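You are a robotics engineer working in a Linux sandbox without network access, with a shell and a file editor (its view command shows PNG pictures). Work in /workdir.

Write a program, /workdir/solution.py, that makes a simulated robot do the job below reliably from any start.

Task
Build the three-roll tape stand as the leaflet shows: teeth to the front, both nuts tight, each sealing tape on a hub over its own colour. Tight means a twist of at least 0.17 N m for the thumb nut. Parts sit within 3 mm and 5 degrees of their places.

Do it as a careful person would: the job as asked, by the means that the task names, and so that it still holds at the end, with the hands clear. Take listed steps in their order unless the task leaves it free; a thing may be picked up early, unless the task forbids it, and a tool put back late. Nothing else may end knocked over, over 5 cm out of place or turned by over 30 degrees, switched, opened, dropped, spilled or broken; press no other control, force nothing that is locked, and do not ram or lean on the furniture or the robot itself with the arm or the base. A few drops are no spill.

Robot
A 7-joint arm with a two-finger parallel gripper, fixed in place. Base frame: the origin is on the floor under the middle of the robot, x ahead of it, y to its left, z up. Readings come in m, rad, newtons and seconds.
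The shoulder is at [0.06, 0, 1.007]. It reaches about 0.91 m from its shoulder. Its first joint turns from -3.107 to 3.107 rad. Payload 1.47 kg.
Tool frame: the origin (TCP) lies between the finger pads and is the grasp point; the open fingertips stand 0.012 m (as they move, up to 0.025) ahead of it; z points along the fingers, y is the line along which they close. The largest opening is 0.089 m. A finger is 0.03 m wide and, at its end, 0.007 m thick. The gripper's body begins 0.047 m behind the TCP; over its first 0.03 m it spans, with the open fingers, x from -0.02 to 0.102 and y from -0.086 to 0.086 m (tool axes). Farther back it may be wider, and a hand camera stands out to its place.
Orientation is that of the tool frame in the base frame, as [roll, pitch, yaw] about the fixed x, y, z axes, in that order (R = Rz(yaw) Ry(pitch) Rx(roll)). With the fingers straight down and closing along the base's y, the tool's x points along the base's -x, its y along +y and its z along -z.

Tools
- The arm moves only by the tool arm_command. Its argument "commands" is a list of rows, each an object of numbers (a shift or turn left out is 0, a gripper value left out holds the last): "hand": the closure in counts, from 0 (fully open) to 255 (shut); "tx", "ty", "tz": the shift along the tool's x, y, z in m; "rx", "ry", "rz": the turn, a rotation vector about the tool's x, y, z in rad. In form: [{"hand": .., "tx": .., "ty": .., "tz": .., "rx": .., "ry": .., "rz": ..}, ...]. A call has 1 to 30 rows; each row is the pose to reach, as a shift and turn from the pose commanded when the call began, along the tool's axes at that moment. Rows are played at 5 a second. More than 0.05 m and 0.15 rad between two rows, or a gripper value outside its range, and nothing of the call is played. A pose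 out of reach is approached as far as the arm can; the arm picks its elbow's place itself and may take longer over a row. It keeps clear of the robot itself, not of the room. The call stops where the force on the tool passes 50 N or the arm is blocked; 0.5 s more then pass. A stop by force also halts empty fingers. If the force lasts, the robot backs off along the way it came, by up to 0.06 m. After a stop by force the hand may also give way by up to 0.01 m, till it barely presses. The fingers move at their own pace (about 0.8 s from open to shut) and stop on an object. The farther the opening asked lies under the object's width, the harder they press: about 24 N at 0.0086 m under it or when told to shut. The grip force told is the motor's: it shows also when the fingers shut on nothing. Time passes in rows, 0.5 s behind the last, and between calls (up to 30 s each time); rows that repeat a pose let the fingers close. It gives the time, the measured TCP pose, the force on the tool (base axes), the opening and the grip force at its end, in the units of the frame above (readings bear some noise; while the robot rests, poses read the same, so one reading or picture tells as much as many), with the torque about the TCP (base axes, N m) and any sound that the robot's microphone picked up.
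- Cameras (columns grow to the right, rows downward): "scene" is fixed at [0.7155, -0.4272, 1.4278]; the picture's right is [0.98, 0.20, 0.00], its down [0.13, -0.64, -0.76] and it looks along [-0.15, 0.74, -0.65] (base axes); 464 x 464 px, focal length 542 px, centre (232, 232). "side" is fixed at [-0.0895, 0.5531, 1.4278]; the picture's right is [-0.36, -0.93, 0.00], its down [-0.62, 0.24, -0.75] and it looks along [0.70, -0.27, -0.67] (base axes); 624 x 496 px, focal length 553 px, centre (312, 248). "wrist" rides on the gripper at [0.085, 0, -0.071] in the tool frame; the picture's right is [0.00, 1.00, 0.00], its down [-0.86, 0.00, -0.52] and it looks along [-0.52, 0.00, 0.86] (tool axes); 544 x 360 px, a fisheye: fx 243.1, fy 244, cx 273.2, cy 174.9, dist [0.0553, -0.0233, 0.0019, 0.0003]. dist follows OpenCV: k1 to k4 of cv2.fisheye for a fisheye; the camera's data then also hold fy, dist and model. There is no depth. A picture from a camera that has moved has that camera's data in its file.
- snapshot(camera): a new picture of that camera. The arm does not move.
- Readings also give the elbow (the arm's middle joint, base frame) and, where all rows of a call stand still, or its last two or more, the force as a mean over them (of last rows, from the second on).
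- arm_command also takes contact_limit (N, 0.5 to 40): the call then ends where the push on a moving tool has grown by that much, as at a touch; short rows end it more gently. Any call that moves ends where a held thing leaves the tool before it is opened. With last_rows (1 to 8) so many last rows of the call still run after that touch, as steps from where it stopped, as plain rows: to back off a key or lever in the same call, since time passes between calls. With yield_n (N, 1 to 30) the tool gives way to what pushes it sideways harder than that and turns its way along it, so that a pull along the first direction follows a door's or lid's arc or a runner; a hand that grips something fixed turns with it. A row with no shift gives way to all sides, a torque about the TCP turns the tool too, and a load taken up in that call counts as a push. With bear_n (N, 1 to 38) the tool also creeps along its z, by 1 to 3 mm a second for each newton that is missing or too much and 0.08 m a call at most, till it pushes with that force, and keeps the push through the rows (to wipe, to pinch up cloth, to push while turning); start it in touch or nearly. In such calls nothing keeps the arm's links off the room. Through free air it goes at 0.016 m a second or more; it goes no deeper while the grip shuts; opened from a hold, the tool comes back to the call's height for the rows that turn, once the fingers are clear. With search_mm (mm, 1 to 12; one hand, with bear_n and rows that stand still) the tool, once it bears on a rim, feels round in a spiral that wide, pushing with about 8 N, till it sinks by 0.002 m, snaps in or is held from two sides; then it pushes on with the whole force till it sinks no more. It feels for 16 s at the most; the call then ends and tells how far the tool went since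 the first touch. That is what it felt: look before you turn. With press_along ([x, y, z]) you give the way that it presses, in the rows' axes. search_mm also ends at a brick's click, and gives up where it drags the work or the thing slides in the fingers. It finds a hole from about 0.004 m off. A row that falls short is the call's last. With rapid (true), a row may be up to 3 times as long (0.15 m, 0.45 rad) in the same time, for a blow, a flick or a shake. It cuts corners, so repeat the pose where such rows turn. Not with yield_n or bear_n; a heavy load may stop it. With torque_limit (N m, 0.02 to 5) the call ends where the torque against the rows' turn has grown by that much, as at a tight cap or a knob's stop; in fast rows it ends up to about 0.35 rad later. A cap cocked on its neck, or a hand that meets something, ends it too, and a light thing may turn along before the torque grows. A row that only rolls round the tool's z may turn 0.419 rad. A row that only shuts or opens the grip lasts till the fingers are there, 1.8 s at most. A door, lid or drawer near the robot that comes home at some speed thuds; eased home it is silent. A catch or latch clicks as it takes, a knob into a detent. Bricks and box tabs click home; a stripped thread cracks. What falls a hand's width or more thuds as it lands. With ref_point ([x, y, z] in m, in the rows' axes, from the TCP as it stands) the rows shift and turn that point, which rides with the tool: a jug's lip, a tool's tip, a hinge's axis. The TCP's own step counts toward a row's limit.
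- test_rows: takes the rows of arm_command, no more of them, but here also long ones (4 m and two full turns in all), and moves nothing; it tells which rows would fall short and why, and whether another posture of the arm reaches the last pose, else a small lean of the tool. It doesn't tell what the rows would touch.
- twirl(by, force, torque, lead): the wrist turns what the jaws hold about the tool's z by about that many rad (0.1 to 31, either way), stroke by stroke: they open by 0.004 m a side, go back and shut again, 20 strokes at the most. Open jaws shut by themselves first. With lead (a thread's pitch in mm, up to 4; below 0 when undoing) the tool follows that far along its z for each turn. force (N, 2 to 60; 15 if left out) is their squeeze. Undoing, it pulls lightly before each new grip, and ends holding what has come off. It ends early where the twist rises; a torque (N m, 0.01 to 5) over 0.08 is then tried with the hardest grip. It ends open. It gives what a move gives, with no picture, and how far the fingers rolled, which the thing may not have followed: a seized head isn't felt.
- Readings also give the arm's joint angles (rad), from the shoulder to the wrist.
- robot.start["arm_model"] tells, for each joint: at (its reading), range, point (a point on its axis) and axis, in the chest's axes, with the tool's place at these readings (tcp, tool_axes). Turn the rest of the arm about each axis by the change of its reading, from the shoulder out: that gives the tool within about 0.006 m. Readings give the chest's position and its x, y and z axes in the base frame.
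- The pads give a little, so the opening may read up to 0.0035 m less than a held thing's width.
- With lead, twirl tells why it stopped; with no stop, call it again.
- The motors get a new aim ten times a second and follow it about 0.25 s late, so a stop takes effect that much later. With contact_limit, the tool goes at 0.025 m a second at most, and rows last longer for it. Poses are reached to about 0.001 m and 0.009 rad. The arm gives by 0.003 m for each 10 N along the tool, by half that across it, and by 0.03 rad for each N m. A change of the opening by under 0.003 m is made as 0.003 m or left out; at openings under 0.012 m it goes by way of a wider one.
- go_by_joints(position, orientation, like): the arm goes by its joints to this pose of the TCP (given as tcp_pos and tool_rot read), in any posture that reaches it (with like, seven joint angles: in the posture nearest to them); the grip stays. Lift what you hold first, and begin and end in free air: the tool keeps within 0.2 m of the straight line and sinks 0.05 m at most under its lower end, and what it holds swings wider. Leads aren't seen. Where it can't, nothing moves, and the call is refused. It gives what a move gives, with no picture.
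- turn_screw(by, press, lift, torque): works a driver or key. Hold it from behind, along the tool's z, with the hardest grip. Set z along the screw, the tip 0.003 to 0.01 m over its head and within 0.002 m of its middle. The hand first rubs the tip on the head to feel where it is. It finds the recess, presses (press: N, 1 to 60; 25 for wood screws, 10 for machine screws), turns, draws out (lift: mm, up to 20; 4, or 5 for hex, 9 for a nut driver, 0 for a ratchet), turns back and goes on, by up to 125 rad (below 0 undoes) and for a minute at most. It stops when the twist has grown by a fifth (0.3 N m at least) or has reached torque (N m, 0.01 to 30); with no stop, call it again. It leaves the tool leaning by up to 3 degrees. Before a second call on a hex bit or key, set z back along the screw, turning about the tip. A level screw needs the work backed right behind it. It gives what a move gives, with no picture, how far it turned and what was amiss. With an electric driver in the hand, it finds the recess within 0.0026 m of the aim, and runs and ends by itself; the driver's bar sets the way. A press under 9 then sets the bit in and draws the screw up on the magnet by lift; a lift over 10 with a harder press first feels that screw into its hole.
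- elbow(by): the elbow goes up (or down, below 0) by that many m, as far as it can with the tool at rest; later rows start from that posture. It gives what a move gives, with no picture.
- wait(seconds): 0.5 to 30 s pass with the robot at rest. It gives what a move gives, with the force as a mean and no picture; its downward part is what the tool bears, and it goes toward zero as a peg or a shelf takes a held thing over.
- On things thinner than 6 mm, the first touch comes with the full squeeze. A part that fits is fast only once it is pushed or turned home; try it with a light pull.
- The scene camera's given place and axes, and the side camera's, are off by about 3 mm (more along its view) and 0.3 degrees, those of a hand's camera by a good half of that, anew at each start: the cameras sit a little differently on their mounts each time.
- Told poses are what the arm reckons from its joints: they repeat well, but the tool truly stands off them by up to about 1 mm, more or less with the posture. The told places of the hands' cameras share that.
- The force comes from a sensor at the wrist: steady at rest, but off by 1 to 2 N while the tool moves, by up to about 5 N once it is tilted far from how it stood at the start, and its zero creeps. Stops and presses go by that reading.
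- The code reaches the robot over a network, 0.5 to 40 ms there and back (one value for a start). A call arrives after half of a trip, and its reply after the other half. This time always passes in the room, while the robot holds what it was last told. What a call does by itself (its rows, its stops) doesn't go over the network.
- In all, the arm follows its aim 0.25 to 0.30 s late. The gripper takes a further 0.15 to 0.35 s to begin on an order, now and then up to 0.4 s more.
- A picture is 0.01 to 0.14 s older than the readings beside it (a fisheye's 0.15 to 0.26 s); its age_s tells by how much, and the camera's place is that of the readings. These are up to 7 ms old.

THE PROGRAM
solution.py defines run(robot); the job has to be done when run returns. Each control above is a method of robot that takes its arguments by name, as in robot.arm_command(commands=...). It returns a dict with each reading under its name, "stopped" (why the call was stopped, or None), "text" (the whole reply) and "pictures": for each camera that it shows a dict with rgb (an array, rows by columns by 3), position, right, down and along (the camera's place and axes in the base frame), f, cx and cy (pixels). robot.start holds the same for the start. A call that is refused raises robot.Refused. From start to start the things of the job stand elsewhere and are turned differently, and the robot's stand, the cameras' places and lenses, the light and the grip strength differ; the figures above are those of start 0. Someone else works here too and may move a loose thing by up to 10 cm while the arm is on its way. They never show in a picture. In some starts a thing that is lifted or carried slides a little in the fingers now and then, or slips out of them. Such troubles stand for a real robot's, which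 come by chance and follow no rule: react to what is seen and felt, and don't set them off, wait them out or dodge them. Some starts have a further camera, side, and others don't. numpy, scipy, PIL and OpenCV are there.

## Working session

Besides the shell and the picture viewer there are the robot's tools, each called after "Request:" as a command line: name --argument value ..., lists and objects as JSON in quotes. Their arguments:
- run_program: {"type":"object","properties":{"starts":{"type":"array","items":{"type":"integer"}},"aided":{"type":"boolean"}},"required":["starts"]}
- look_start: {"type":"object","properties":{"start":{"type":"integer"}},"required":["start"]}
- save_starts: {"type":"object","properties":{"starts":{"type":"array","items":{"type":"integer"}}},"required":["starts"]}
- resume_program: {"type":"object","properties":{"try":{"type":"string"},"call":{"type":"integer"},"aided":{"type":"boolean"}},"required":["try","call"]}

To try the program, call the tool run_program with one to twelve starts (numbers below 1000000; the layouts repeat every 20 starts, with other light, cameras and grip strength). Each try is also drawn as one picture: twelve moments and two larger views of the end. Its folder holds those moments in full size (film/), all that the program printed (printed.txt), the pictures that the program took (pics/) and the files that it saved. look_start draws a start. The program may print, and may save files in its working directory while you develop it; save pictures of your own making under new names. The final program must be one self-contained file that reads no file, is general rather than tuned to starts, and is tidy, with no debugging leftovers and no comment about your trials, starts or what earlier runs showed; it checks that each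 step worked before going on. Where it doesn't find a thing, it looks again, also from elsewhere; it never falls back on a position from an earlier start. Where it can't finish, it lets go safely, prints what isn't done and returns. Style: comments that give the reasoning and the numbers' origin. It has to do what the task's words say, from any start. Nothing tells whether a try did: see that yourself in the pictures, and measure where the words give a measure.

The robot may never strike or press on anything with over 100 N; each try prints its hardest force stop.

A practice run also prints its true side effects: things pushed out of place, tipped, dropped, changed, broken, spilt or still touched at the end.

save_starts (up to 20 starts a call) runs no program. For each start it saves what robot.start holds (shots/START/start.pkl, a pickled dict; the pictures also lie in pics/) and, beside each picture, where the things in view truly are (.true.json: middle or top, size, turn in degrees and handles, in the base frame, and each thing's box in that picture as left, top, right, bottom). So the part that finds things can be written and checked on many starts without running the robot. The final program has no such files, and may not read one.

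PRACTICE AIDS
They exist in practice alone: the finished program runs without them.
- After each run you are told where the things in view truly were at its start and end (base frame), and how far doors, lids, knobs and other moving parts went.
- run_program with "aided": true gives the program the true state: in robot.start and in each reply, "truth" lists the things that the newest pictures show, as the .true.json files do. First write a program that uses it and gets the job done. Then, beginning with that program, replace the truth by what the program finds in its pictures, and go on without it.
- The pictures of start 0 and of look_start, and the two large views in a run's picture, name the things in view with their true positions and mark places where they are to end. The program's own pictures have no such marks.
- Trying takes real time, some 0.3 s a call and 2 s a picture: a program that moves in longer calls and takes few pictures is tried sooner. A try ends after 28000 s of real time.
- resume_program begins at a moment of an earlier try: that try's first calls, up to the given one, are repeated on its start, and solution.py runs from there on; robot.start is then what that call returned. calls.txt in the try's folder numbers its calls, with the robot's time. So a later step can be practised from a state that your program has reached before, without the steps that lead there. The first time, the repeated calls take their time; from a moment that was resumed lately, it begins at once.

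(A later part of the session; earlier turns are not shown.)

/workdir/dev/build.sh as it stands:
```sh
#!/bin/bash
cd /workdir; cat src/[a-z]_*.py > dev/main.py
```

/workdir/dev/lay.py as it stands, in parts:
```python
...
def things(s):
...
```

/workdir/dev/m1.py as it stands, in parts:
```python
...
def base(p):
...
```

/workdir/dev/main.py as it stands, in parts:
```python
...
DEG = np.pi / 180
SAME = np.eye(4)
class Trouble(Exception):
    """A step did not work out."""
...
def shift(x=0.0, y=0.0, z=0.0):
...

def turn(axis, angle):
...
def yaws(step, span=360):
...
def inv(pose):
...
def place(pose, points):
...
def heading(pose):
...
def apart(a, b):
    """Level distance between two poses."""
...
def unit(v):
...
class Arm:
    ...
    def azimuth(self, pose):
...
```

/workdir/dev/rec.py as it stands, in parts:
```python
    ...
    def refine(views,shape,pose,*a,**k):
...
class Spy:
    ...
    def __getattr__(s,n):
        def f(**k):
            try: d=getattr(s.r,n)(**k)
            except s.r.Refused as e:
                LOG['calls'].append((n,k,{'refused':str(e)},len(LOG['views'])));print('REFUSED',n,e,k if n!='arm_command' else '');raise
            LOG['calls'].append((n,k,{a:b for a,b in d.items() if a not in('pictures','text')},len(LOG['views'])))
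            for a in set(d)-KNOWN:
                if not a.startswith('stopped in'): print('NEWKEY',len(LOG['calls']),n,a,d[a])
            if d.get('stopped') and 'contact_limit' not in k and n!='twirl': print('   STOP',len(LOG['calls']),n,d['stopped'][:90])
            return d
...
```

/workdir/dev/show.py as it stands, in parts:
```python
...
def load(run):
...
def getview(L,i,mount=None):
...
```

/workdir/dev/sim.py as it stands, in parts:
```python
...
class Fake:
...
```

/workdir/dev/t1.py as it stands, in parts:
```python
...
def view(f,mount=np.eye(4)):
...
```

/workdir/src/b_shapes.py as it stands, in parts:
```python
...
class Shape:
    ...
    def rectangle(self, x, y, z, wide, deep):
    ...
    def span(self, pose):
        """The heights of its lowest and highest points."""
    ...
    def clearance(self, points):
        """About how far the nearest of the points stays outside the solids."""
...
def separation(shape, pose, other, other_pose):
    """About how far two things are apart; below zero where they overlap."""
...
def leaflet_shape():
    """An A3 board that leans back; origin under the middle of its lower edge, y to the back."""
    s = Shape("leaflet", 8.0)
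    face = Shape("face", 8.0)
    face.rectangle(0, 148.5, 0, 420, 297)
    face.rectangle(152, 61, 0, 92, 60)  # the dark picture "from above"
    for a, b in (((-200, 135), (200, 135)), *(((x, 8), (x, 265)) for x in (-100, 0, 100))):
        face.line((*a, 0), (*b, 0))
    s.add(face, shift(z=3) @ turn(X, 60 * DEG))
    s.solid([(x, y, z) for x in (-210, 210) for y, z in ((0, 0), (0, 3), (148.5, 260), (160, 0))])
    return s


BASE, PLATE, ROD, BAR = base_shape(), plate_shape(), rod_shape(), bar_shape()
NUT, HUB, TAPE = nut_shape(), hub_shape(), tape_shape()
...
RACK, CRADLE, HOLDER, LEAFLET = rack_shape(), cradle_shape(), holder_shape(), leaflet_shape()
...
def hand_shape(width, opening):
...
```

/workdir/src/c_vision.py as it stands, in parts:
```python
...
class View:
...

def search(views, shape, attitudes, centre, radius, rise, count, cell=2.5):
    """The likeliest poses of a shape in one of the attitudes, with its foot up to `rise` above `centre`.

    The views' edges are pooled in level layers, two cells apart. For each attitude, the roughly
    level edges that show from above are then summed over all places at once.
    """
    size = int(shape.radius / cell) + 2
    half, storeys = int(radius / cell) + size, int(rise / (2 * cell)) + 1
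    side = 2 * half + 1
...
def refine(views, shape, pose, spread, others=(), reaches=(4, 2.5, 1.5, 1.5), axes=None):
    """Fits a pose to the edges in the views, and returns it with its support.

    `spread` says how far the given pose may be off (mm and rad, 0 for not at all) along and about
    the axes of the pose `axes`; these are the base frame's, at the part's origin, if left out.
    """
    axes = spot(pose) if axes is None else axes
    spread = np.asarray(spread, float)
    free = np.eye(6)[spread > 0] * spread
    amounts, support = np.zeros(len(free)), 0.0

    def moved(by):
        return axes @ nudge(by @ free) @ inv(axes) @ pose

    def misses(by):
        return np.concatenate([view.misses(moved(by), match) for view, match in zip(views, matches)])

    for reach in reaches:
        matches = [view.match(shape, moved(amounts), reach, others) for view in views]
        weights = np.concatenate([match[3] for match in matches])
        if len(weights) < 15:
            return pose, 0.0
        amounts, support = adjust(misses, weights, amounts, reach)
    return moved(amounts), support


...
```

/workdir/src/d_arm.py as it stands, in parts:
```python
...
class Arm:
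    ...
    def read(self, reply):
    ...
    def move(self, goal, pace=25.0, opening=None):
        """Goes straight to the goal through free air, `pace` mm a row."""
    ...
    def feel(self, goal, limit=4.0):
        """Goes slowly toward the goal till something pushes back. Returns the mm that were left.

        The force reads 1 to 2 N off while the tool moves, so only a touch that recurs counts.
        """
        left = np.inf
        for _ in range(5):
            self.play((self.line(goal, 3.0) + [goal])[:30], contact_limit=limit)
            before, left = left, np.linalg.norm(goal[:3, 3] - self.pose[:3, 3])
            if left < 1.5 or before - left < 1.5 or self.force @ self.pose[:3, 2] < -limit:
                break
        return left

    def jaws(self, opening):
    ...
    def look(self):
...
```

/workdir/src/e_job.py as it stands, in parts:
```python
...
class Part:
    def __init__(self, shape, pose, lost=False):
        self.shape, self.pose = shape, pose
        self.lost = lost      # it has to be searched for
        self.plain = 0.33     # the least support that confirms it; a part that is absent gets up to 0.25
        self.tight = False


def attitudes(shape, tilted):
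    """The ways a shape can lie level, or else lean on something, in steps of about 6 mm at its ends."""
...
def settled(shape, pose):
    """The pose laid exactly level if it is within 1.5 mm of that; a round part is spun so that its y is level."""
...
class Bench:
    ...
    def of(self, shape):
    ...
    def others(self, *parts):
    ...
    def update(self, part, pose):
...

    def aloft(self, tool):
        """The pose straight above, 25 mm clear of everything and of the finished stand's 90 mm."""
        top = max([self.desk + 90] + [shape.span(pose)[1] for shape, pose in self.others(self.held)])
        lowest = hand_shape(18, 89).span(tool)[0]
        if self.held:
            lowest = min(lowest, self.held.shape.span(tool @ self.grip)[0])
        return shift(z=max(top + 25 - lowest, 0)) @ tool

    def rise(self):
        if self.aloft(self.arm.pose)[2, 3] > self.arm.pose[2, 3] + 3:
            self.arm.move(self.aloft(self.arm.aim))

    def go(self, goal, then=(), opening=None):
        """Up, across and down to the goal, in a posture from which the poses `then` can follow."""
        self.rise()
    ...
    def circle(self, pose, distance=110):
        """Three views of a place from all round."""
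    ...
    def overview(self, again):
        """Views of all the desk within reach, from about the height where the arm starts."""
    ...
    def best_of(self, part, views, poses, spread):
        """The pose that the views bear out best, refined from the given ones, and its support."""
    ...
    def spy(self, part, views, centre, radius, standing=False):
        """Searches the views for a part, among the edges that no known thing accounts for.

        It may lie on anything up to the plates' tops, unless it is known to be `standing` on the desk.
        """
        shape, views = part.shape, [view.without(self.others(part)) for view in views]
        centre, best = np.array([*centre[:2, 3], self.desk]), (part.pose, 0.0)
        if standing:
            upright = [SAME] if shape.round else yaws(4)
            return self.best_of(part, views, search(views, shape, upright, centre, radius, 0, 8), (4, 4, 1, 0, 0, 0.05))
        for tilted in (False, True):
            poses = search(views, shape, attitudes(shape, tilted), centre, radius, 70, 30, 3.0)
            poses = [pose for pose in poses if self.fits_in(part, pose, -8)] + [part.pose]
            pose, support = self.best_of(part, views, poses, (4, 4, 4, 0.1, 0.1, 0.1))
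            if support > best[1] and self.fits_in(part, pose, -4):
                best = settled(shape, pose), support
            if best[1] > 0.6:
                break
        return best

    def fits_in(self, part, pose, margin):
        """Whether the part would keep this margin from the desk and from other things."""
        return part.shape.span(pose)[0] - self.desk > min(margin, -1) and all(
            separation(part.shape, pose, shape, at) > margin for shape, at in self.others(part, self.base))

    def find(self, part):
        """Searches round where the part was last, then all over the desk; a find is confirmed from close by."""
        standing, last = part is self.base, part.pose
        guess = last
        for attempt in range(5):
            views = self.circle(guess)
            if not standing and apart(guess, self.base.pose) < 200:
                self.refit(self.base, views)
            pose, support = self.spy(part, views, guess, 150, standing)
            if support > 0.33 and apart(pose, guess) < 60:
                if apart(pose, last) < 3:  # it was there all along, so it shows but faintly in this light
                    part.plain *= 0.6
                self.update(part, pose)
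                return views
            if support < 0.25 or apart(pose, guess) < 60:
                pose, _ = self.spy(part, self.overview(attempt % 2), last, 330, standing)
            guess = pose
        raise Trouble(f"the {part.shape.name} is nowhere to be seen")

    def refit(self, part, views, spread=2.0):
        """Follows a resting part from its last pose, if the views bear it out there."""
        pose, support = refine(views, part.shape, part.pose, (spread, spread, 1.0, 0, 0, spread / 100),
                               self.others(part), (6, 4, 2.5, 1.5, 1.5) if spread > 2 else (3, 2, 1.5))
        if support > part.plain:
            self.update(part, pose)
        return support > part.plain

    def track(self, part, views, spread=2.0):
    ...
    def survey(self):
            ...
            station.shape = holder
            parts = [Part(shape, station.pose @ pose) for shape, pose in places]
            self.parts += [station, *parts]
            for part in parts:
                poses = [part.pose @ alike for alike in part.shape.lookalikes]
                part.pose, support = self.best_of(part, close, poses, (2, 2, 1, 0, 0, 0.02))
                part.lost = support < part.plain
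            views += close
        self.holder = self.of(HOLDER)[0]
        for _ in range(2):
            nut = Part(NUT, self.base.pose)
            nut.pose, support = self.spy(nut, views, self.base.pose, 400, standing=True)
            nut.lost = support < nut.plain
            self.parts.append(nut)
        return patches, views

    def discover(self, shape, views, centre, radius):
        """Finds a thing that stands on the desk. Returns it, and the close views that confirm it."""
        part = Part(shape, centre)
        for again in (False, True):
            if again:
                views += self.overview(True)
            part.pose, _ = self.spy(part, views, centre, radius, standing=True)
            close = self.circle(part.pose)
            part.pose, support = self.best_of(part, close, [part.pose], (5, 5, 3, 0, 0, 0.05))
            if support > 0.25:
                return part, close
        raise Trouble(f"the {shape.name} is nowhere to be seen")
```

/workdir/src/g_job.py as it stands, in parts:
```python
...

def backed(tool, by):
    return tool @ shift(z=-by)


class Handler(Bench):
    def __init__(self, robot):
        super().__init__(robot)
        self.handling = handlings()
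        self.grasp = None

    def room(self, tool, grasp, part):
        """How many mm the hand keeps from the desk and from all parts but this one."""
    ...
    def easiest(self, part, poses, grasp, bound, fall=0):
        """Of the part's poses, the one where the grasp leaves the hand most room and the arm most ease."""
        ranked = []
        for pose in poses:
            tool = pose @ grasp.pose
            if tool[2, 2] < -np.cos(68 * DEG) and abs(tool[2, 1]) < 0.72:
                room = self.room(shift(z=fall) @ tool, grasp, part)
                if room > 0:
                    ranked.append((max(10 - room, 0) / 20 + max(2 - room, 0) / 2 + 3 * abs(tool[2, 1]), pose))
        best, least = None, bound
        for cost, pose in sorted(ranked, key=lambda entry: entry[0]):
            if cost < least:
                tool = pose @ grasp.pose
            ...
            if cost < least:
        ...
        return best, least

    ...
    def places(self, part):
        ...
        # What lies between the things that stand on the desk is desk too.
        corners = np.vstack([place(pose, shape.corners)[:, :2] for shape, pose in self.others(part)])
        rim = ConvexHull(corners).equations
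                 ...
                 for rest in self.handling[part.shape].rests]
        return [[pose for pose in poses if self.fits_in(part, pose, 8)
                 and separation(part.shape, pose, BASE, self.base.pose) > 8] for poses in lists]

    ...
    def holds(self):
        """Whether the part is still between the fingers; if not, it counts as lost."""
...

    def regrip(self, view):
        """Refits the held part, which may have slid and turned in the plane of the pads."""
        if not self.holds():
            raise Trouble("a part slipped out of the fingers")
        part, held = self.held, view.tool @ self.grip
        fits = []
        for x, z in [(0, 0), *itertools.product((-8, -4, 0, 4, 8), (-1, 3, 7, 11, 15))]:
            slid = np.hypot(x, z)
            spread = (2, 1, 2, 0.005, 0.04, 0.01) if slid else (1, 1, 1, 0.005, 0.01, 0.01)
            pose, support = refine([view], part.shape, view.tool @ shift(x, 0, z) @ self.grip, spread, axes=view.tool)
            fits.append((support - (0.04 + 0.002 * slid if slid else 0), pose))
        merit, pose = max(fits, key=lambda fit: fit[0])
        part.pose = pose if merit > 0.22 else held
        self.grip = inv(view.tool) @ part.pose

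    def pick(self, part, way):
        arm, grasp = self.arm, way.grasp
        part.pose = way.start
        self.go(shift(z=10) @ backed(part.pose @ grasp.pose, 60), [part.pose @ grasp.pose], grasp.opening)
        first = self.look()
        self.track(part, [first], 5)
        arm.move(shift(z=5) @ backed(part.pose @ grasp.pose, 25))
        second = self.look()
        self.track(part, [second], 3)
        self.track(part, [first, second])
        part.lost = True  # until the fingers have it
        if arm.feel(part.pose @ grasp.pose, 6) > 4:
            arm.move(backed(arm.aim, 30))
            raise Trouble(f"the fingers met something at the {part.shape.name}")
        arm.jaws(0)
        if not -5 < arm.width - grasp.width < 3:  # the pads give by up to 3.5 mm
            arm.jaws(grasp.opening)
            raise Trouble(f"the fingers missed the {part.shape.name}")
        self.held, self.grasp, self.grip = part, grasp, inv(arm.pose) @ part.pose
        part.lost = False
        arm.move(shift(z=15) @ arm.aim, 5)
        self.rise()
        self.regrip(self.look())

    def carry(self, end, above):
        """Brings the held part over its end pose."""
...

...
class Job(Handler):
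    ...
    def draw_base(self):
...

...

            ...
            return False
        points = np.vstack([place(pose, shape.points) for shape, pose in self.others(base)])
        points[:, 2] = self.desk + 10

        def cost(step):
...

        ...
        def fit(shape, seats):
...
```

View /workdir/v/a.png

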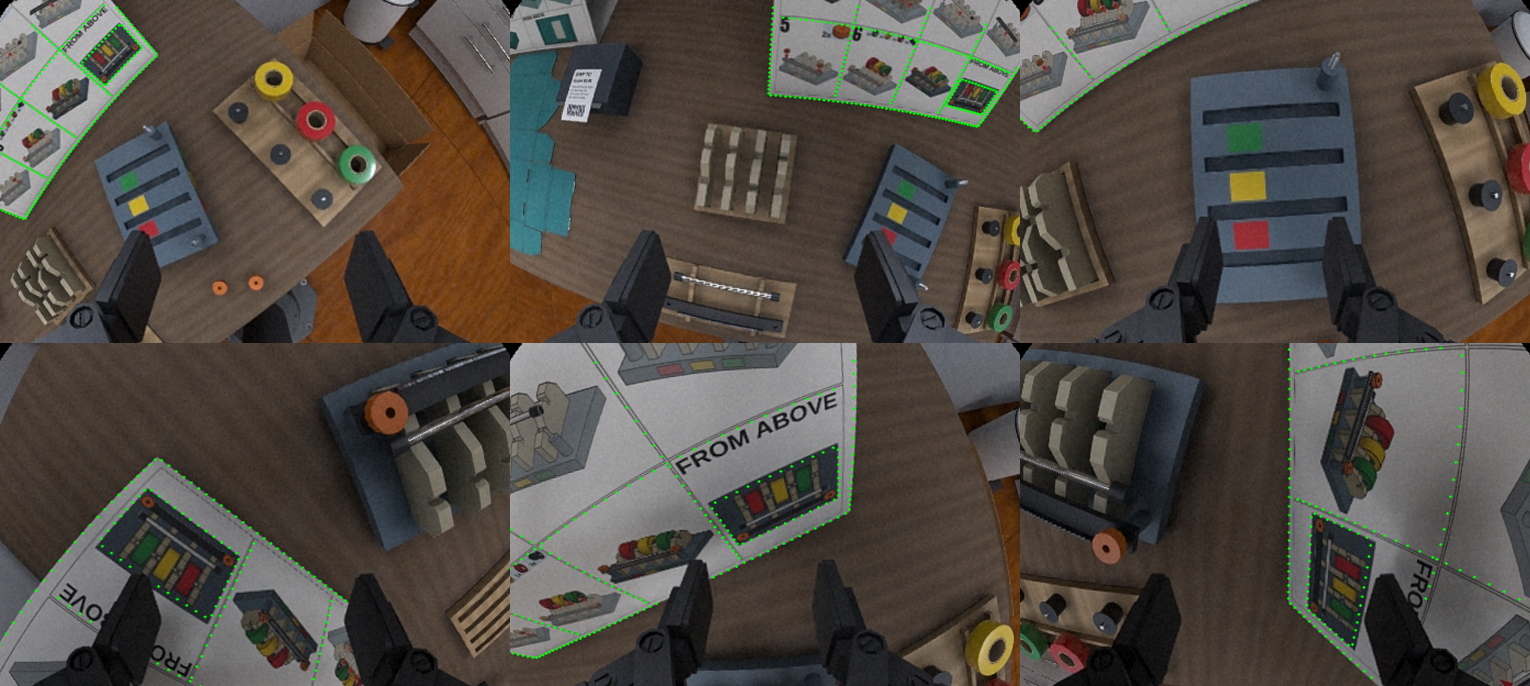

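```bash
cd /workdir && cat > dev/ed.py <<'E'
def sub(f,a,b):
    f='/workdir/src/'+f;s=open(f).read();assert s.count(a)==1,(f,a,s.count(a));open(f,'w').write(s.replace(a,b))
def between(f,a,z,b):
    """replace from the start of a up to (not including) z"""
    f='/workdir/src/'+f;s=open(f).read();assert s.count(a)==1,(f,a,s.count(a));i=s.index(a);j=s.index(z,i+len(a)) if z else len(s);open(f,'w').write(s[:i]+b+s[j:])
E
cd dev && python3 - <<'E'
from ed import *
sub('b_shapes.py','face.rectangle(152, 61, 0, 92, 60)','face.rectangle(152, 62, 0, 92, 61)')
sub('b_shapes.py','(-200, 135), (200, 135)','(-200, 137), (200, 137)')
sub('b_shapes.py','shift(z=3) @ turn(X, 60 * DEG)','shift(z=5.5) @ turn(X, 60 * DEG)')
sub('b_shapes.py','((0, 0), (0, 3), (148.5, 260), (160, 0))','((0, 0), (0, 5.5), (148.5, 262.5), (160, 0))')
sub('c_vision.py','''    return moved(amounts), support
''','''    return moved(amounts), support * len(weights) / (len(weights) + 8 * len(views))  # a few edges prove little
''')
sub('c_vision.py','def search(views, shape, attitudes, centre, radius, rise, count, cell=2.5):','def search(views, shape, attitudes, centre, radius, rise, count, cell):')
sub('d_arm.py','''        left = np.inf
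        for _ in range(5):''','''        left, zero, way = np.inf, self.force, unit(goal[:3, 3] - self.pose[:3, 3])
        for _ in range(5):''')
sub('d_arm.py','self.force @ self.pose[:3, 2] < -limit','(zero - self.force) @ way > limit')
sub('e_job.py','''        self.tight = False
''','''        self.failures = 0     # tries to take it that came to nothing
        self.decoys = []      # poses where it seemed to be, but wasn't
        self.tight = False
''')
between('e_job.py','    def aloft(self, tool):','    def rise(self):','''    def aloft(self, tool):
        """The pose straight above, 25 mm clear of everything and of the finished stand's 90 mm."""
        hand = hand_shape(18, 89)
        top = max([self.desk + 90] + [shape.span(pose)[1] for shape, pose in self.others(self.held, *self.of(LEAFLET))])
        lowest = hand.span(tool)[0]
        if self.held:
            lowest = min(lowest, self.held.shape.span(tool @ self.grip)[0])
        tool = shift(z=max(top + 25 - lowest, 0)) @ tool
        for leaflet in self.of(LEAFLET):  # it leans back, so there is more room higher up
            while separation(hand, tool, LEAFLET, leaflet.pose) < 10:
                tool = shift(z=20) @ tool
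        return tool

''')
between('e_job.py','        if standing:\n            upright','    def refit(self','''        if standing:
            upright = [SAME] if shape.round else yaws(3)
            poses = search(views, shape, upright, centre, radius, 0, 8, max(2.5, shape.radius / 70))
            return self.best_of(part, views, poses, (4, 4, 1, 0, 0, 0.05))
        for tilted in (False, True):
            poses = search(views, shape, attitudes(shape, tilted), centre, radius, 70, 40, 3.0)
            poses = [pose for pose in poses + [part.pose] if self.could_lie(part, pose, 8)]
            if poses:
                pose, support = self.best_of(part, views, poses, (4, 4, 4, 0.1, 0.1, 0.1))
                if support > best[1] and self.could_lie(part, pose, 4):
                    best = settled(shape, pose), support
            if best[1] > 0.6:
                break
        return best

    def fits_in(self, part, pose, margin, *but):
        """Whether the part would keep this margin from the desk and from other things."""
        return part.shape.span(pose)[0] - self.desk > min(margin, -1) and all(
            separation(part.shape, pose, shape, at) > margin for shape, at in self.others(part, *but))

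    def could_lie(self, part, pose, slack):
        """Whether the pose is near the kit, neither inside a thing nor afloat, and not a known decoy."""
        hollow = [self.base, *self.of({HUB: TAPE, TAPE: HUB}.get(part.shape))]  # modelled as solid
        gaps = [separation(part.shape, pose, shape, at) for shape, at in self.others(part)]
        away = min(shape.clearance(place(inv(at), [pose[:3, 3]])) for shape, at in self.others(part, *self.of(LEAFLET)))
        return (away < 180 and min(part.shape.span(pose)[0] - self.desk, *gaps) < slack
                and self.fits_in(part, pose, -slack, *hollow)
                and all(apart(pose, decoy) > 8 for decoy in part.decoys))

    def find(self, part):
        """Searches round where the part was last, then all over the desk; only a close look counts.

        A weak find is taken only after the search elsewhere has brought nothing better.
        """
        standing, last, decoys = part is self.base, part.pose, part.decoys
        guess, finds = last, []
        for attempt in range(6):
            views = self.circle(guess)
            if not standing and apart(guess, self.base.pose) < 200:
                self.refit(self.base, views)
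            pose, support = self.spy(part, views, guess, 150, standing)
            if apart(pose, guess) < 70 or support < 0.3:
                finds.append((support + 0.15 * (support > 0.2 and apart(pose, last) < 3), support, pose, views))
                merit, support, best, views = max(finds, key=lambda find: find[0])
                if merit > max(0.5 - 0.06 * attempt, 0.3):
                    part.plain, part.decoys = min(0.33, 0.6 * support), decoys  # it may show but faintly in this light
                    self.update(part, best)
                    return views
                part.decoys = part.decoys + [pose]
                pose, _ = self.spy(part, self.overview(len(finds) % 2 == 0), last, 330, standing)
            guess = pose
        part.decoys = []
        raise Trouble(f"the {part.shape.name} is nowhere to be seen")

''')
sub('e_job.py','''        self.holder = self.of(HOLDER)[0]
''','''        self.holder = self.of(HOLDER)[0]
        leaflet = Part(LEAFLET, self.base.pose)
        leaflet.pose, support = self.spy(leaflet, views, self.base.pose, 400, standing=True)
        if support > 0.25:  # else it stands too far off to be in the way
            self.parts.append(leaflet)
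''')
sub('g_job.py','''                    ranked.append((max(10 - room, 0) / 20 + max(2 - room, 0) / 2 + 3 * abs(tool[2, 1]), pose))''',
'''                    cost = max(10 - room, 0) / 20 + max(2 - room, 0) / 2 + 3 * abs(tool[2, 1])
                    ranked.append((cost + part.failures * self.dice.random(), pose))  # not the same mistake again''')
sub('g_job.py','''        self.grasp = None
''','''        self.grasp = None
        self.dice = np.random.default_rng(0)
''')
sub('g_job.py','''def backed(tool, by):
    return tool @ shift(z=-by)


''','')
sub('g_job.py','''        corners = np.vstack([place(pose, shape.corners)[:, :2] for shape, pose in self.others(part)])''',
'''        corners = np.vstack([place(pose, shape.corners)[:, :2] for shape, pose in self.others(part, *self.of(LEAFLET))])''')
sub('g_job.py','''        return [[pose for pose in poses if self.fits_in(part, pose, 8)
                 and separation(part.shape, pose, BASE, self.base.pose) > 8] for poses in lists]''',
'''        return [[pose for pose in poses if self.fits_in(part, pose, 8)] for poses in lists]''')
between('g_job.py','    def regrip(self, view):','    def carry(self','''    def regrip(self, view):
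        """Refits the held part, which may have slid down between the pads and turned a little."""
        if not self.holds():
            raise Trouble("a part slipped out of the fingers")
        part, held = self.held, view.tool @ self.grip
        axes = view.tool @ turn(Y, np.arctan2(-view.tool[2, 0], -view.tool[2, 2]))  # z is the way down
        fits = []
        for slid in (0, 3, 6, 9, 12, 15):
            spread = (1, 1, 2, 0.005, 0.04, 0.01) if slid else (0.5, 1, 0.5, 0.005, 0.01, 0.01)
            pose, support = refine([view], part.shape, shift(*slid * axes[:3, 2]) @ held, spread,
                                   reaches=(4, 4, 2.5, 1.5, 1.5), axes=axes)
            fits.append((support - (0.05 + 0.003 * slid if slid else 0), pose))
        merit, pose = max(fits, key=lambda fit: fit[0])
        part.pose = pose if merit > 0.2 else held
        self.grip = inv(view.tool) @ part.pose

    def pick(self, part, way):
        arm, grasp = self.arm, way.grasp
        part.pose = way.start
        part.failures += 1
        self.go(shift(z=65) @ part.pose @ grasp.pose, [part.pose @ grasp.pose], grasp.opening)
        first = self.look()
        self.track(part, [first], 5)
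        arm.move(shift(z=28) @ part.pose @ grasp.pose)
        second = self.look()
        self.track(part, [second], 3)
        self.track(part, [first, second])
        part.lost = True  # until the fingers have it
        if arm.feel(part.pose @ grasp.pose, 6) > 4:
            raise Trouble(f"the fingers met something at the {part.shape.name}")
        arm.jaws(0)
        if not -5 < arm.width - grasp.width < 3:  # the pads give by up to 3.5 mm
            if arm.width < 2 and part.failures > 1:
                part.decoys.append(part.pose)
            arm.jaws(grasp.opening)
            raise Trouble(f"the fingers missed the {part.shape.name}")
        self.held, self.grasp, self.grip = part, grasp, inv(arm.pose) @ part.pose
        part.lost, part.failures, part.decoys = False, 0, []
        arm.move(shift(z=15) @ arm.aim, 5)
        self.rise()
        self.regrip(self.look())

''')
sub('g_job.py','''        points = np.vstack([place(pose, shape.points) for shape, pose in self.others(base)])
        points[:, 2] = self.desk + 10
''','''        points = np.vstack([place(pose, shape.points) for shape, pose in self.others(base)])
        points[:, 2] = self.desk + 10
''')
E
sed -i "s/if not a.startswith('stopped in'): print('NEWKEY'/if not a.startswith(('stopped in','stops so')): print('NEWKEY'/" rec.py
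cat > t7.py <<'E'
from sim import *
import time
for r in sys.argv[1:]:
    L=load(r);s=int(r.split('start')[1])
    j=Job(Fake(pickle.load(open(f'/workdir/shots/{s%20}/start.pkl','rb'))))
    mount=L['views'][-1]['mount'];V=[getview(L,i,mount) for i in range(min(12,len(L['views'])))]
    import json
    b=[t for f in glob.glob(f'/workdir/shots/{s%20}/pics/*.true.json') for t in (lambda d:d if isinstance(d,list) else d['things'])(json.load(open(f))) if t['name']=='tape stand base'][0]
    c=shift(*1000*np.array(b['centre']));t=time.time()
    p,q=j.spy(Part(LEAFLET,c),V,c,400,True)
    B=shift(*c[:2,3],730)@turn(Z,b['yaw']*DEG)
    print(r,len(V),p[:3,3].round(),round(heading(p)/DEG),'%.2f'%q,'base gap %.0f'%separation(BASE,B,LEAFLET,p),'%.1fs'%(time.time()-t))
E
sh build.sh; python3 t7.py 019_start23 016_start0 016_start1 016_start2 016_start4 016_start5 016_start7 016_start9 016_start10 015_start13 015_start8 017_start20 017_start24 017_start29 017_start33 017_start39 017_start38
```

```text
019_start23 12 [ 689. -108.  729.] -84 0.61 base gap 52 1.9s
016_start0 12 [734. 399. 730.] -47 0.56 base gap 58 1.7s
016_start1 12 [283. 139. 725.] 135 0.41 base gap 186 1.7s
016_start2 12 [627. 510. 732.] -38 0.42 base gap 78 1.7s
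016_start4 12 [740. 510. 729.] -43 0.65 base gap 36 1.6s
016_start5 12 [373. 124. 725.] 135 0.39 base gap 91 1.6s
016_start7 12 [608. 437. 729.] -44 0.58 base gap 48 1.7s
016_start9 12 [682. 487. 731.] -48 0.66 base gap 33 1.7s
016_start10 12 [ 56. 450. 730.] -32 0.10 base gap 78 1.6s
015_start13 12 [686. 451. 729.] -43 0.66 base gap 62 1.7s
015_start8 12 [801. 376. 727.] -40 0.53 base gap 42 1.6s
017_start20 3 [236. 327. 731.] -45 0.21 base gap 27 0.7sTraceback (most recent call last):
  File "/workdir/dev/t7.py", line 4, in <module>
    L=load(r);s=int(r.split('start')[1])
  File "/workdir/dev/show.py", line 7, in load
    return pickle.load(open(glob.glob(f'/workdir/runs/{run}*/log.pkl')[0],'rb'))
                            ~~~~~~~~~~~~~~~~~~~~~~~~~~~~~~~~~~~~~~~~~~^^^
IndexError: list index out of range
```

```bash
cd /workdir/dev && python3 - <<'E'
from ed import *
sub('e_job.py','''        leaflet = Part(LEAFLET, self.base.pose)
        leaflet.pose, support = self.spy(leaflet, views, self.base.pose, 400, standing=True)
        if support > 0.25:  # else it stands too far off to be in the way
            self.parts.append(leaflet)
''','''        self.note_leaflet(views)
''')
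sub('e_job.py','''    def discover(self''','''    def note_leaflet(self, views):
        """Adds the leaflet, which faces the robot, as an obstacle if it stands near the base."""
        leaflet = Part(LEAFLET, self.base.pose)
        facing = [turn(Z, self.arm.azimuth(leaflet.pose) + angle * DEG) for angle in range(-160, -19, 2)]
        poses = search(views, LEAFLET, facing, leaflet.pose[:3, 3], 300, 0, 20, 3.0)
        # Its long level edges leave its place along them open.
        poses = [pose @ shift(x) for pose in poses for x in (-12, 0, 12)]
        leaflet.pose, support = self.best_of(leaflet, views, poses, (8, 8, 1, 0, 0, 0.03))
        if support > 0.3:
            self.parts.append(leaflet)

    def discover(self''')
sub('e_job.py','0, 8, max(2.5, shape.radius / 70))','0, 8, 2.5)')
sub('e_job.py','yaws(3)','yaws(4)')
E
sed -i 's/p,q=j.spy(Part(LEAFLET,c),V,c,400,True)/j.base=Part(BASE,shift(*c[:2,3],730));j.note_leaflet(V);p=(j.parts+[j.base])[0].pose;q=refine(V,LEAFLET,p,(1,1,1,0,0,0))[1]/' t7.py
sh build.sh; python3 t7.py 019_start23 016_start0 016_start1 016_start2 016_start4 016_start5 016_start7 016_start9 016_start10 015_start13 015_start8 017_start20
```

```text
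019_start23 12 [ 689. -108.  729.] -84 0.61 base gap 52 5.4s
016_start0 12 [732. 402. 729.] -47 0.52 base gap 58 5.2s
016_start1 12 [578. 457. 730.] -44 0.48 base gap 18 5.1s
016_start2 12 [628. 511. 730.] -38 0.53 base gap 80 5.0s
016_start4 12 [741. 508. 731.] -43 0.71 base gap 34 5.4s
016_start5 12 [678. 456. 728.] -35 0.52 base gap 54 5.7s
016_start7 12 [608. 437. 729.] -44 0.58 base gap 48 5.7s
016_start9 12 [681. 489. 730.] -48 0.65 base gap 35 5.6s
016_start10 12 [578. 457. 730.] -44 0.48 base gap 132 4.6s
015_start13 12 [685. 451. 730.] -43 0.70 base gap 62 5.2s
015_start8 12 [801. 376. 727.] -40 0.53 base gap 43 5.0s
017_start20 3 [628. 269. 730.] 0 0.08 base gap -58 2.4s
```

Request:
run_program --starts '[23,24,33,28]' --aided true

```text
start 23: the program ran to its end; ended at 1119 s after 634 calls; force stops 0; side effects: none; picture: runs/020_start23/film.png
truly, at the start (base frame, m): tape stand base middle [0.504, -0.159, 0.769], turned -15.0 degrees; cheek plate middle [0.531, 0.169, 0.764], turned -89.0 degrees; cheek plate middle [0.532, 0.133, 0.764], turned -89.0 degrees; cheek plate middle [0.533, 0.097, 0.764], turned 91.0 degrees; cheek plate middle [0.534, 0.061, 0.764], turned -89.0 degrees; sealing tape middle [0.43, -0.429, 0.767], turned -86.0 degrees; roll hub middle [0.335, -0.361, 0.756], turned -86.0 degrees; sealing tape middle [0.52, -0.424, 0.767], turned -86.0 degrees; roll hub middle [0.425, -0.355, 0.756], turned -86.0 degrees; sealing tape middle [0.34, -0.435, 0.767], turned -86.0 degrees; roll hub middle [0.515, -0.35, 0.756], turned -86.0 degrees; guide rod middle [0.35, 0.114, 0.75], turned -91.0 degrees; tear bar middle [0.3, 0.114, 0.754], turned -91.0 degrees; thumb nut middle [0.327, -0.151, 0.737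], turned -135.0 degrees; thumb nut middle [0.297, -0.201, 0.737], turned -124.0 degrees; bar holder middle [0.322, 0.114, 0.74], turned -91.0 degrees
truly, at the end (base frame, m): tape stand base middle [0.504, -0.159, 0.769], turned -16.0 degrees; cheek plate middle [0.444, -0.143, 0.772], turned -16.0 degrees; cheek plate middle [0.484, -0.153, 0.772], turned -16.0 degrees; cheek plate middle [0.524, -0.164, 0.772], turned -16.0 degrees; cheek plate middle [0.565, -0.176, 0.772], turned -15.0 degrees; sealing tape middle [0.469, -0.124, 0.789], turned 76.0 degrees; roll hub middle [0.552, -0.147, 0.79], turned 74.0 degrees; sealing tape middle [0.511, -0.136, 0.789], turned -105.0 degrees; roll hub middle [0.471, -0.125, 0.79], turned -104.0 degrees; sealing tape middle [0.552, -0.147, 0.789], turned 74.0 degrees; roll hub middle [0.511, -0.136, 0.79], turned 74.0 degrees; guide rod middle [0.498, -0.18, 0.782], turned -15.0 degrees; tear bar middle [0.491, -0.208, 0.796], turned -16.0 degrees; thumb nut middle [0.406, -0.183, 0.803], turned 35.0 degrees; thumb nut middle [0.575, -0.231, 0.803], turned 128.0 degrees; tape stand leaflet middle [0.785, -0.098, 0.863], turned -84.0 degrees
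truly, parts that move: teal mailer right inner wall turns from 90 (shut) to 0 (open) degrees: 0 at the start, 0 to 0 on the way, 0 at the end
The tape stand is built.

start 24: the program ran to its end; ended at 1777 s after 572 calls; force stops 0; side effects: none; picture: runs/020_start24/film.png
truly, at the start (base frame, m): tape stand base middle [0.554, 0.472, 0.769], turned -123.0 degrees; cheek plate middle [0.335, 0.681, 0.764], turned -37.0 degrees; cheek plate middle [0.363, 0.659, 0.764], turned -37.0 degrees; cheek plate middle [0.392, 0.638, 0.764], turned 143.0 degrees; cheek plate middle [0.421, 0.616, 0.764], turned -37.0 degrees; sealing tape middle [0.722, 0.182, 0.767], turned -42.0 degrees; roll hub middle [0.606, 0.165, 0.756], turned -42.0 degrees; sealing tape middle [0.782, 0.249, 0.767], turned -42.0 degrees; roll hub middle [0.667, 0.232, 0.756], turned -42.0 degrees; sealing tape middle [0.661, 0.115, 0.767], turned -42.0 degrees; roll hub middle [0.727, 0.299, 0.756], turned -42.0 degrees; guide rod middle [0.294, 0.532, 0.75], turned -50.0 degrees; tear bar middle [0.256, 0.501, 0.754], turned -50.0 degrees; thumb nut middle [0.404, 0.376, 0.737], turned 77.0 degrees; thumb nut middle [0.616, 0.35, 0.737], turned -32.0 degrees; bar holder middle [0.273, 0.515, 0.74], turned -50.0 degrees
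truly, at the end (base frame, m): tape stand base middle [0.516, 0.388, 0.769], turned -108.0 degrees; cheek plate middle [0.536, 0.448, 0.772], turned -108.0 degrees; cheek plate middle [0.523, 0.408, 0.772], turned -107.0 degrees; cheek plate middle [0.407, 0.628, 0.757], turned 143.0 degrees; cheek plate middle [0.431, 0.608, 0.762], turned -37.0 degrees; sealing tape middle [0.722, 0.182, 0.767], turned -42.0 degrees; roll hub middle [0.606, 0.165, 0.756], turned -42.0 degrees; sealing tape middle [0.782, 0.249, 0.767], turned -42.0 degrees; roll hub middle [0.667, 0.232, 0.756], turned -42.0 degrees; sealing tape middle [0.661, 0.115, 0.767], turned -42.0 degrees; roll hub middle [0.727, 0.299, 0.756], turned -42.0 degrees; guide rod middle [0.294, 0.532, 0.75], turned -50.0 degrees; tear bar middle [0.256, 0.501, 0.754], turned -50.0 degrees; thumb nut middle [0.404, 0.376, 0.737], turned 77.0 degrees; thumb nut middle [0.616, 0.35, 0.737], turned -32.0 degrees; bar holder middle [0.273, 0.515, 0.74], turned -50.0 degrees
truly, parts that move: teal mailer right front ear turns from 90 (shut) to 0 (open) degrees: -0 at the start, -0 to -0 on the way, -0 at the end
Not done: fitting a cheek plate, fitting a cheek plate, fitting a guide rod, fitting a tear bar, fitting a thumb nut, fitting a thumb nut, fitting a roll of tape, fitting a roll of tape, fitting a rol

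start 33: the program ran to its end; ended at 2967 s after 1824 calls; force stops 0; side effects: none; picture: runs/020_start33/film.png
truly, at the start (base frame, m): tape stand base middle [0.543, 0.347, 0.769], turned 44.0 degrees; cheek plate middle [0.307, 0.552, 0.764], turned -20.0 degrees; cheek plate middle [0.341, 0.54, 0.764], turned -20.0 degrees; cheek plate middle [0.374, 0.528, 0.764], turned 160.0 degrees; cheek plate middle [0.408, 0.516, 0.764], turned -20.0 degrees; sealing tape middle [0.686, 0.097, 0.767], turned -48.0 degrees; roll hub middle [0.569, 0.091, 0.756], turned -48.0 degrees; sealing tape middle [0.752, 0.157, 0.767], turned -48.0 degrees; roll hub middle [0.636, 0.151, 0.756], turned -48.0 degrees; sealing tape middle [0.619, 0.036, 0.767], turned -48.0 degrees; roll hub middle [0.702, 0.212, 0.756], turned -48.0 degrees; guide rod middle [0.226, 0.454, 0.75], turned -42.0 degrees; tear bar middle [0.193, 0.417, 0.754], turned -42.0 degrees; thumb nut middle [0.349, 0.35, 0.737], turned 171.0 degrees; thumb nut middle [0.436, 0.247, 0.737], turned 105.0 degrees
truly, at the end (base frame, m): tape stand base middle [0.542, 0.304, 0.769], turned 89.0 degrees; cheek plate middle [0.541, 0.241, 0.772], turned 89.0 degrees; cheek plate middle [0.541, 0.283, 0.772], turned 89.0 degrees; cheek plate middle [0.542, 0.325, 0.772], turned 89.0 degrees; cheek plate middle [0.544, 0.367, 0.772], turned 89.0 degrees; sealing tape middle [0.686, 0.097, 0.767], turned -48.0 degrees; roll hub middle [0.569, 0.091, 0.756], turned -48.0 degrees; sealing tape middle [0.752, 0.157, 0.767], turned -48.0 degrees; roll hub middle [0.636, 0.151, 0.756], turned -48.0 degrees; sealing tape middle [0.619, 0.036, 0.767], turned -48.0 degrees; roll hub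 middle [0.702, 0.212, 0.756], turned -48.0 degrees; guide rod middle [0.564, 0.305, 0.782], turned -91.0 degrees; tear bar middle [0.591, 0.303, 0.796], turned 89.0 degrees; thumb nut middle [0.59, 0.215, 0.806], turned -79.0 degrees; thumb nut middle [0.393, 0.379, 0.737], turned 117.0 degrees; cheek holder middle [0.358, 0.534, 0.737], turned -20.0 degrees
Not done: fitting a thumb nut, fitting a thumb nut, fitting a roll of tape, fitting a roll of tape, fitting a roll of tape

start 28: the program ran to its end; ended at 1040 s after 581 calls; force stops 0; side effects: none; picture: runs/020_start28/film.png
truly, at the start (base frame, m): tape stand base middle [0.693, 0.268, 0.769], turned 157.0 degrees; cheek plate middle [0.439, 0.504, 0.764], turned -49.0 degrees; cheek plate middle [0.463, 0.477, 0.764], turned -49.0 degrees; cheek plate middle [0.487, 0.45, 0.764], turned 131.0 degrees; cheek plate middle [0.51, 0.422, 0.764], turned -49.0 degrees; sealing tape middle [0.829, 0.03, 0.767], turned -52.0 degrees; roll hub middle [0.713, 0.033, 0.756], turned -52.0 degrees; sealing tape middle [0.9, 0.085, 0.767], turned -52.0 degrees; roll hub middle [0.784, 0.088, 0.756], turned -52.0 degrees; sealing tape middle [0.758, -0.025, 0.767], turned -52.0 degrees; roll hub middle [0.855, 0.143, 0.756], turned -52.0 degrees; guide rod middle [0.395, 0.353, 0.75], turned -50.0 degrees; tear bar middle [0.357, 0.321, 0.754], turned -50.0 degrees; thumb nut middle [0.5, 0.219, 0.737], turned -22.0 degrees; thumb nut middle [0.534, 0.179, 0.737], turned 141.0 degrees
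truly, at the end (base frame, m): tape stand base middle [0.621, 0.249, 0.769], turned 113.0 degrees; cheek plate middle [0.645, 0.191, 0.772], turned 113.0 degrees; cheek plate middle [0.628, 0.229, 0.772], turned 113.0 degrees; cheek plate middle [0.612, 0.269, 0.772], turned 113.0 degrees; cheek plate middle [0.597, 0.308, 0.772], turned 113.0 degrees; sealing tape middle [0.829, 0.03, 0.767], turned -52.0 degrees; roll hub middle [0.713, 0.033, 0.756], turned -52.0 degrees; sealing tape middle [0.9, 0.085, 0.767], turned -52.0 degrees; roll hub middle [0.784, 0.088, 0.756], turned -52.0 degrees; sealing tape middle [0.758, -0.025, 0.767], turned -52.0 degrees; roll hub middle [0.855, 0.143, 0.756], turned -52.0 degrees; guide rod middle [0.64, 0.259, 0.782], turned 113.0 degrees; tear bar middle [0.647, 0.261, 0.791], turned 113.0 degrees; thumb nut middle [0.5, 0.219, 0.737], turned -22.0 degrees; thumb nut middle [0.534, 0.179, 0.737], turned 141.0 degrees; tape stand leaflet middle [0.865, 0.449, 0.863], turned -40.0 degrees
Not done: fitting a tear bar, fitting a thumb nut, fitting a thumb nut, fitting a roll of tape, fitting a roll of tape, fitting a roll of tape
```

```bash
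cd /workdir/runs && cat > ../dev/lg.sh <<'E'
#!/bin/sh
# lg.sh RUN [from] [n]: the events of a run
grep -vE "refit.*[0-9] $|  best |  feel left [0-3]\.|  offer True|  held .*[0-9] $" /workdir/runs/$1*/log.txt | cut -c1-${4:-150} | tail -n +${2:-1} | head -n ${3:-40}
E
chmod +x ../dev/lg.sh; ../dev/lg.sh 020_start24 1 36; echo; ../dev/lg.sh 020_start28 20 26
```

```text
REFUSED go_by_joints it found no way there; nothing moved {'position': [0.303719747953181, -0.10381094915802498, 1.0451332717487742], 'like': [-0.1514
[18 v2 12s] spy 0 base [551. 473. 729.] 0.71 err [-3.  1. -0.] tilt 0
[34 v5 31s] spy 1 plate rack [377. 648. 728.] 0.50 
[48 v8 53s] spy 2 rest of rod and bar [272. 514. 729.] 0.51 
[61 v11 79s] spy 3 roll holder [699. 201. 730.] 0.64 
[76 v14 118s] spy 4 thumb nut [403. 375. 737.] 0.61 err [-1. -1. -0.] tilt 0
[76 v14 122s] spy 5 thumb nut [615. 349. 736.] 0.54 err [-1. -1. -1.] tilt 0
[76 v14 122s] ADVANCE ['fitting a cheek plate'] []
[77 v14 126s] choose base ('cost 0.0 w29 lean 0/0 room 18.0', [518.0, 388.0, 729.0], [0.0, 0.0, 1.0])
[91 v16 134s] ADVANCE ['fitting a cheek plate'] []
[92 v16 134s] choose cheek plate ('cost 0.6 w12 lean 12/12 room 2.0', [535.0, 448.0, 743.0], [0.0, -0.0, 1.0])
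[125 v22 152s] ADVANCE ['fitting a cheek plate'] []
[126 v22 152s] choose cheek plate ('cost 0.6 w12 lean 12/12 room 1.8', [522.0, 408.0, 743.0], [0.0, -0.0, 1.0])
[159 v28 171s] ADVANCE ['fitting a cheek plate'] []
[160 v28 172s] choose cheek plate ('cost 0.0 w12 lean 0/0 room 2.0', [509.0, 368.0, 743.0], [0.0, -0.0, 1.0])
NEWKEY 173 arm_command out of reach, approached as far as the arm can row 4 (row 4: the arm is stretched; short by 0.021 m and 0.0 rad)
   STOP 173 arm_command stopped in row 5: the held thing left the tool; the commanded pose is now the measured one
Trying again: the arm was stopped: stopped in row 5: the held thing left the tool; the commanded pose is now the measured one
[173 v30 178s] ADVANCE ['fitting a cheek plate'] []
[188 v33 223s] spy 6 cheek plate [390. 635. 823.] 0.00 err [-17.   7.  94.] tilt 60
[205 v36 355s] spy 7 cheek plate [ 82. 550. 803.] 0.67 err [-338.  -67.   24.] tilt 60
[219 v39 403s] spy 8 cheek plate [191. 403. 797.] 0.53 err [-203. -227.   15.] tilt 60
[235 v42 452s] spy 9 cheek plate [255. 360. 787.] 0.47 err [-261.  -51.  -11.] tilt 0
[250 v45 502s] spy 10 cheek plate [379. 250. 770.] 0.40 err [-163. -178.   -3.] tilt 0
[265 v48 554s] spy 11 cheek plate [390. 635. 823.] 0.00 err [-17.   7.  94.] tilt 60
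[279 v51 675s] spy 12 cheek plate [220. 850. 732.] 0.53 err [-185.  222.    3.] tilt 60
[293 v54 722s] spy 13 cheek plate [321. 700. 786.] 0.28 err [-85.  72.   1.] tilt 60
[311 v57 847s] spy 14 cheek plate [ 83. 546. 785.] 0.59 err [-325.  -84.    0.] tilt 60
Trying again: the cheek plate is nowhere to be seen
[311 v57 847s] ADVANCE ['fitting a cheek plate'] ['cheek plate']
[327 v60 900s] spy 15 cheek plate [328. 594. 790.] 0.19 err [-84. -31.   6.] tilt 60
[344 v63 923s] spy 16 cheek plate [101. 529. 784.] 0.61 err [-307. -101.   -1.] tilt 60
[357 v66 973s] spy 17 cheek plate [-13. 635. 786.] 0.36 err [-439.   27.   30.] tilt 60
[371 v69 1020s] spy 18 cheek plate [390. 635. 823.] 0.00 err [-17.   7.  94.] tilt 60
[387 v72 1131s] spy 19 cheek plate [220. 850. 731.] 0.54 err [-185.  223.    2.] tilt 60
[401 v75 1173s] spy 20 cheek plate [329. 880. 775.] 0.26 err [-97. 271.  11.] tilt 60

[230 v40 208s] ADVANCE ['fitting a cheek plate'] ['cheek plate']
[247 v43 261s] spy 6 cheek plate [598. 308. 743.] 0.43 err [ 1. -0. -1.] tilt 0
[247 v43 261s] choose guide rod ('cost 0.6 w8 lean 45/45 room 6.0', [642.0, 258.0, 782.0], [-1.0, 0.0, 0.0])
   STOP 263 go_by_joints the held thing left the tool; the commanded pose is now the measured one
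Trying again: the arm was stopped on its way: the held thing left the tool; the commanded pose is now the measured one
[263 v46 276s] ADVANCE ['fitting a guide rod'] []
[277 v49 290s] spy 7 guide rod [496. 276. 751.] 0.42 err [ 1.  1. -1.] tilt 15
[293 v52 313s] spy 8 guide rod [559. 276. 836.] 0.00 err [64.  1. 84.] tilt 15
[307 v55 331s] spy 9 guide rod [559. 276. 836.] 0.00 err [64.  1. 84.] tilt 15
REFUSED go_by_joints it found no way there; nothing moved {'position': [0.39918881397941514, -0.12347902954487393, 1.0478210976791253], 'like': [-0.41
[323 v58 353s] spy 10 guide rod [687. 593. 760.] 0.27 err [192. 318.   8.] tilt 15
[337 v61 367s] spy 11 guide rod [559. 276. 836.] 0.00 err [64.  1. 84.] tilt 15
[337 v61 367s] choose guide rod ('cost 0.6 w8 lean 55/45 room 10.5', [642.0, 258.0, 782.0], [-1.0, 0.0, 0.0])
[371 v67 385s] ADVANCE ['fitting a guide rod'] ['guide rod']
[387 v70 397s] spy 12 guide rod [642. 260. 781.] 0.32 err [ 1.  1. -1.] tilt 9
[403 v73 416s] spy 13 guide rod [642. 259. 782.] 0.00 err [ 1. -0. -0.] tilt 9
[418 v76 432s] spy 14 guide rod [642. 259. 782.] 0.00 err [ 1. -0. -0.] tilt 9
[418 v76 432s] choose tear bar ('cost 0.6 w20 lean 0/-0 room 12.1', [668.0, 269.0, 787.0], [-0.0, -0.0, 1.0])
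[439 v80 442s]   held tear bar [-0.2 -0.1  6.3 -0.7  4.3  0.4] 0.49 w20.0 err [ 0.  1. -8.] tilt 0 SLID
[447 v81 446s]   feel left 5.3 calls 3 [-1.1 -0.4  0.6]
[454 v82 459s] ADVANCE ['fitting a tear bar'] ['tear bar']
[470 v85 529s] spy 15 tear bar [668. 270. 788.] 0.41 err [ 1.  1. -1.] tilt 0
[470 v85 529s] choose tear bar ('cost 0.0 w20 lean 25/25 room 2.8', [667.0, 269.0, 787.0], [-0.0, -0.0, 1.0])
   STOP 481 arm_command stopped in row 4: the held thing left the tool; the commanded pose is now the measured one
Trying again: the arm was stopped: stopped in row 4: the held thing left the tool; the commanded pose is now the measured one
[481 v87 538s] ADVANCE ['fitting a tear bar'] []
```

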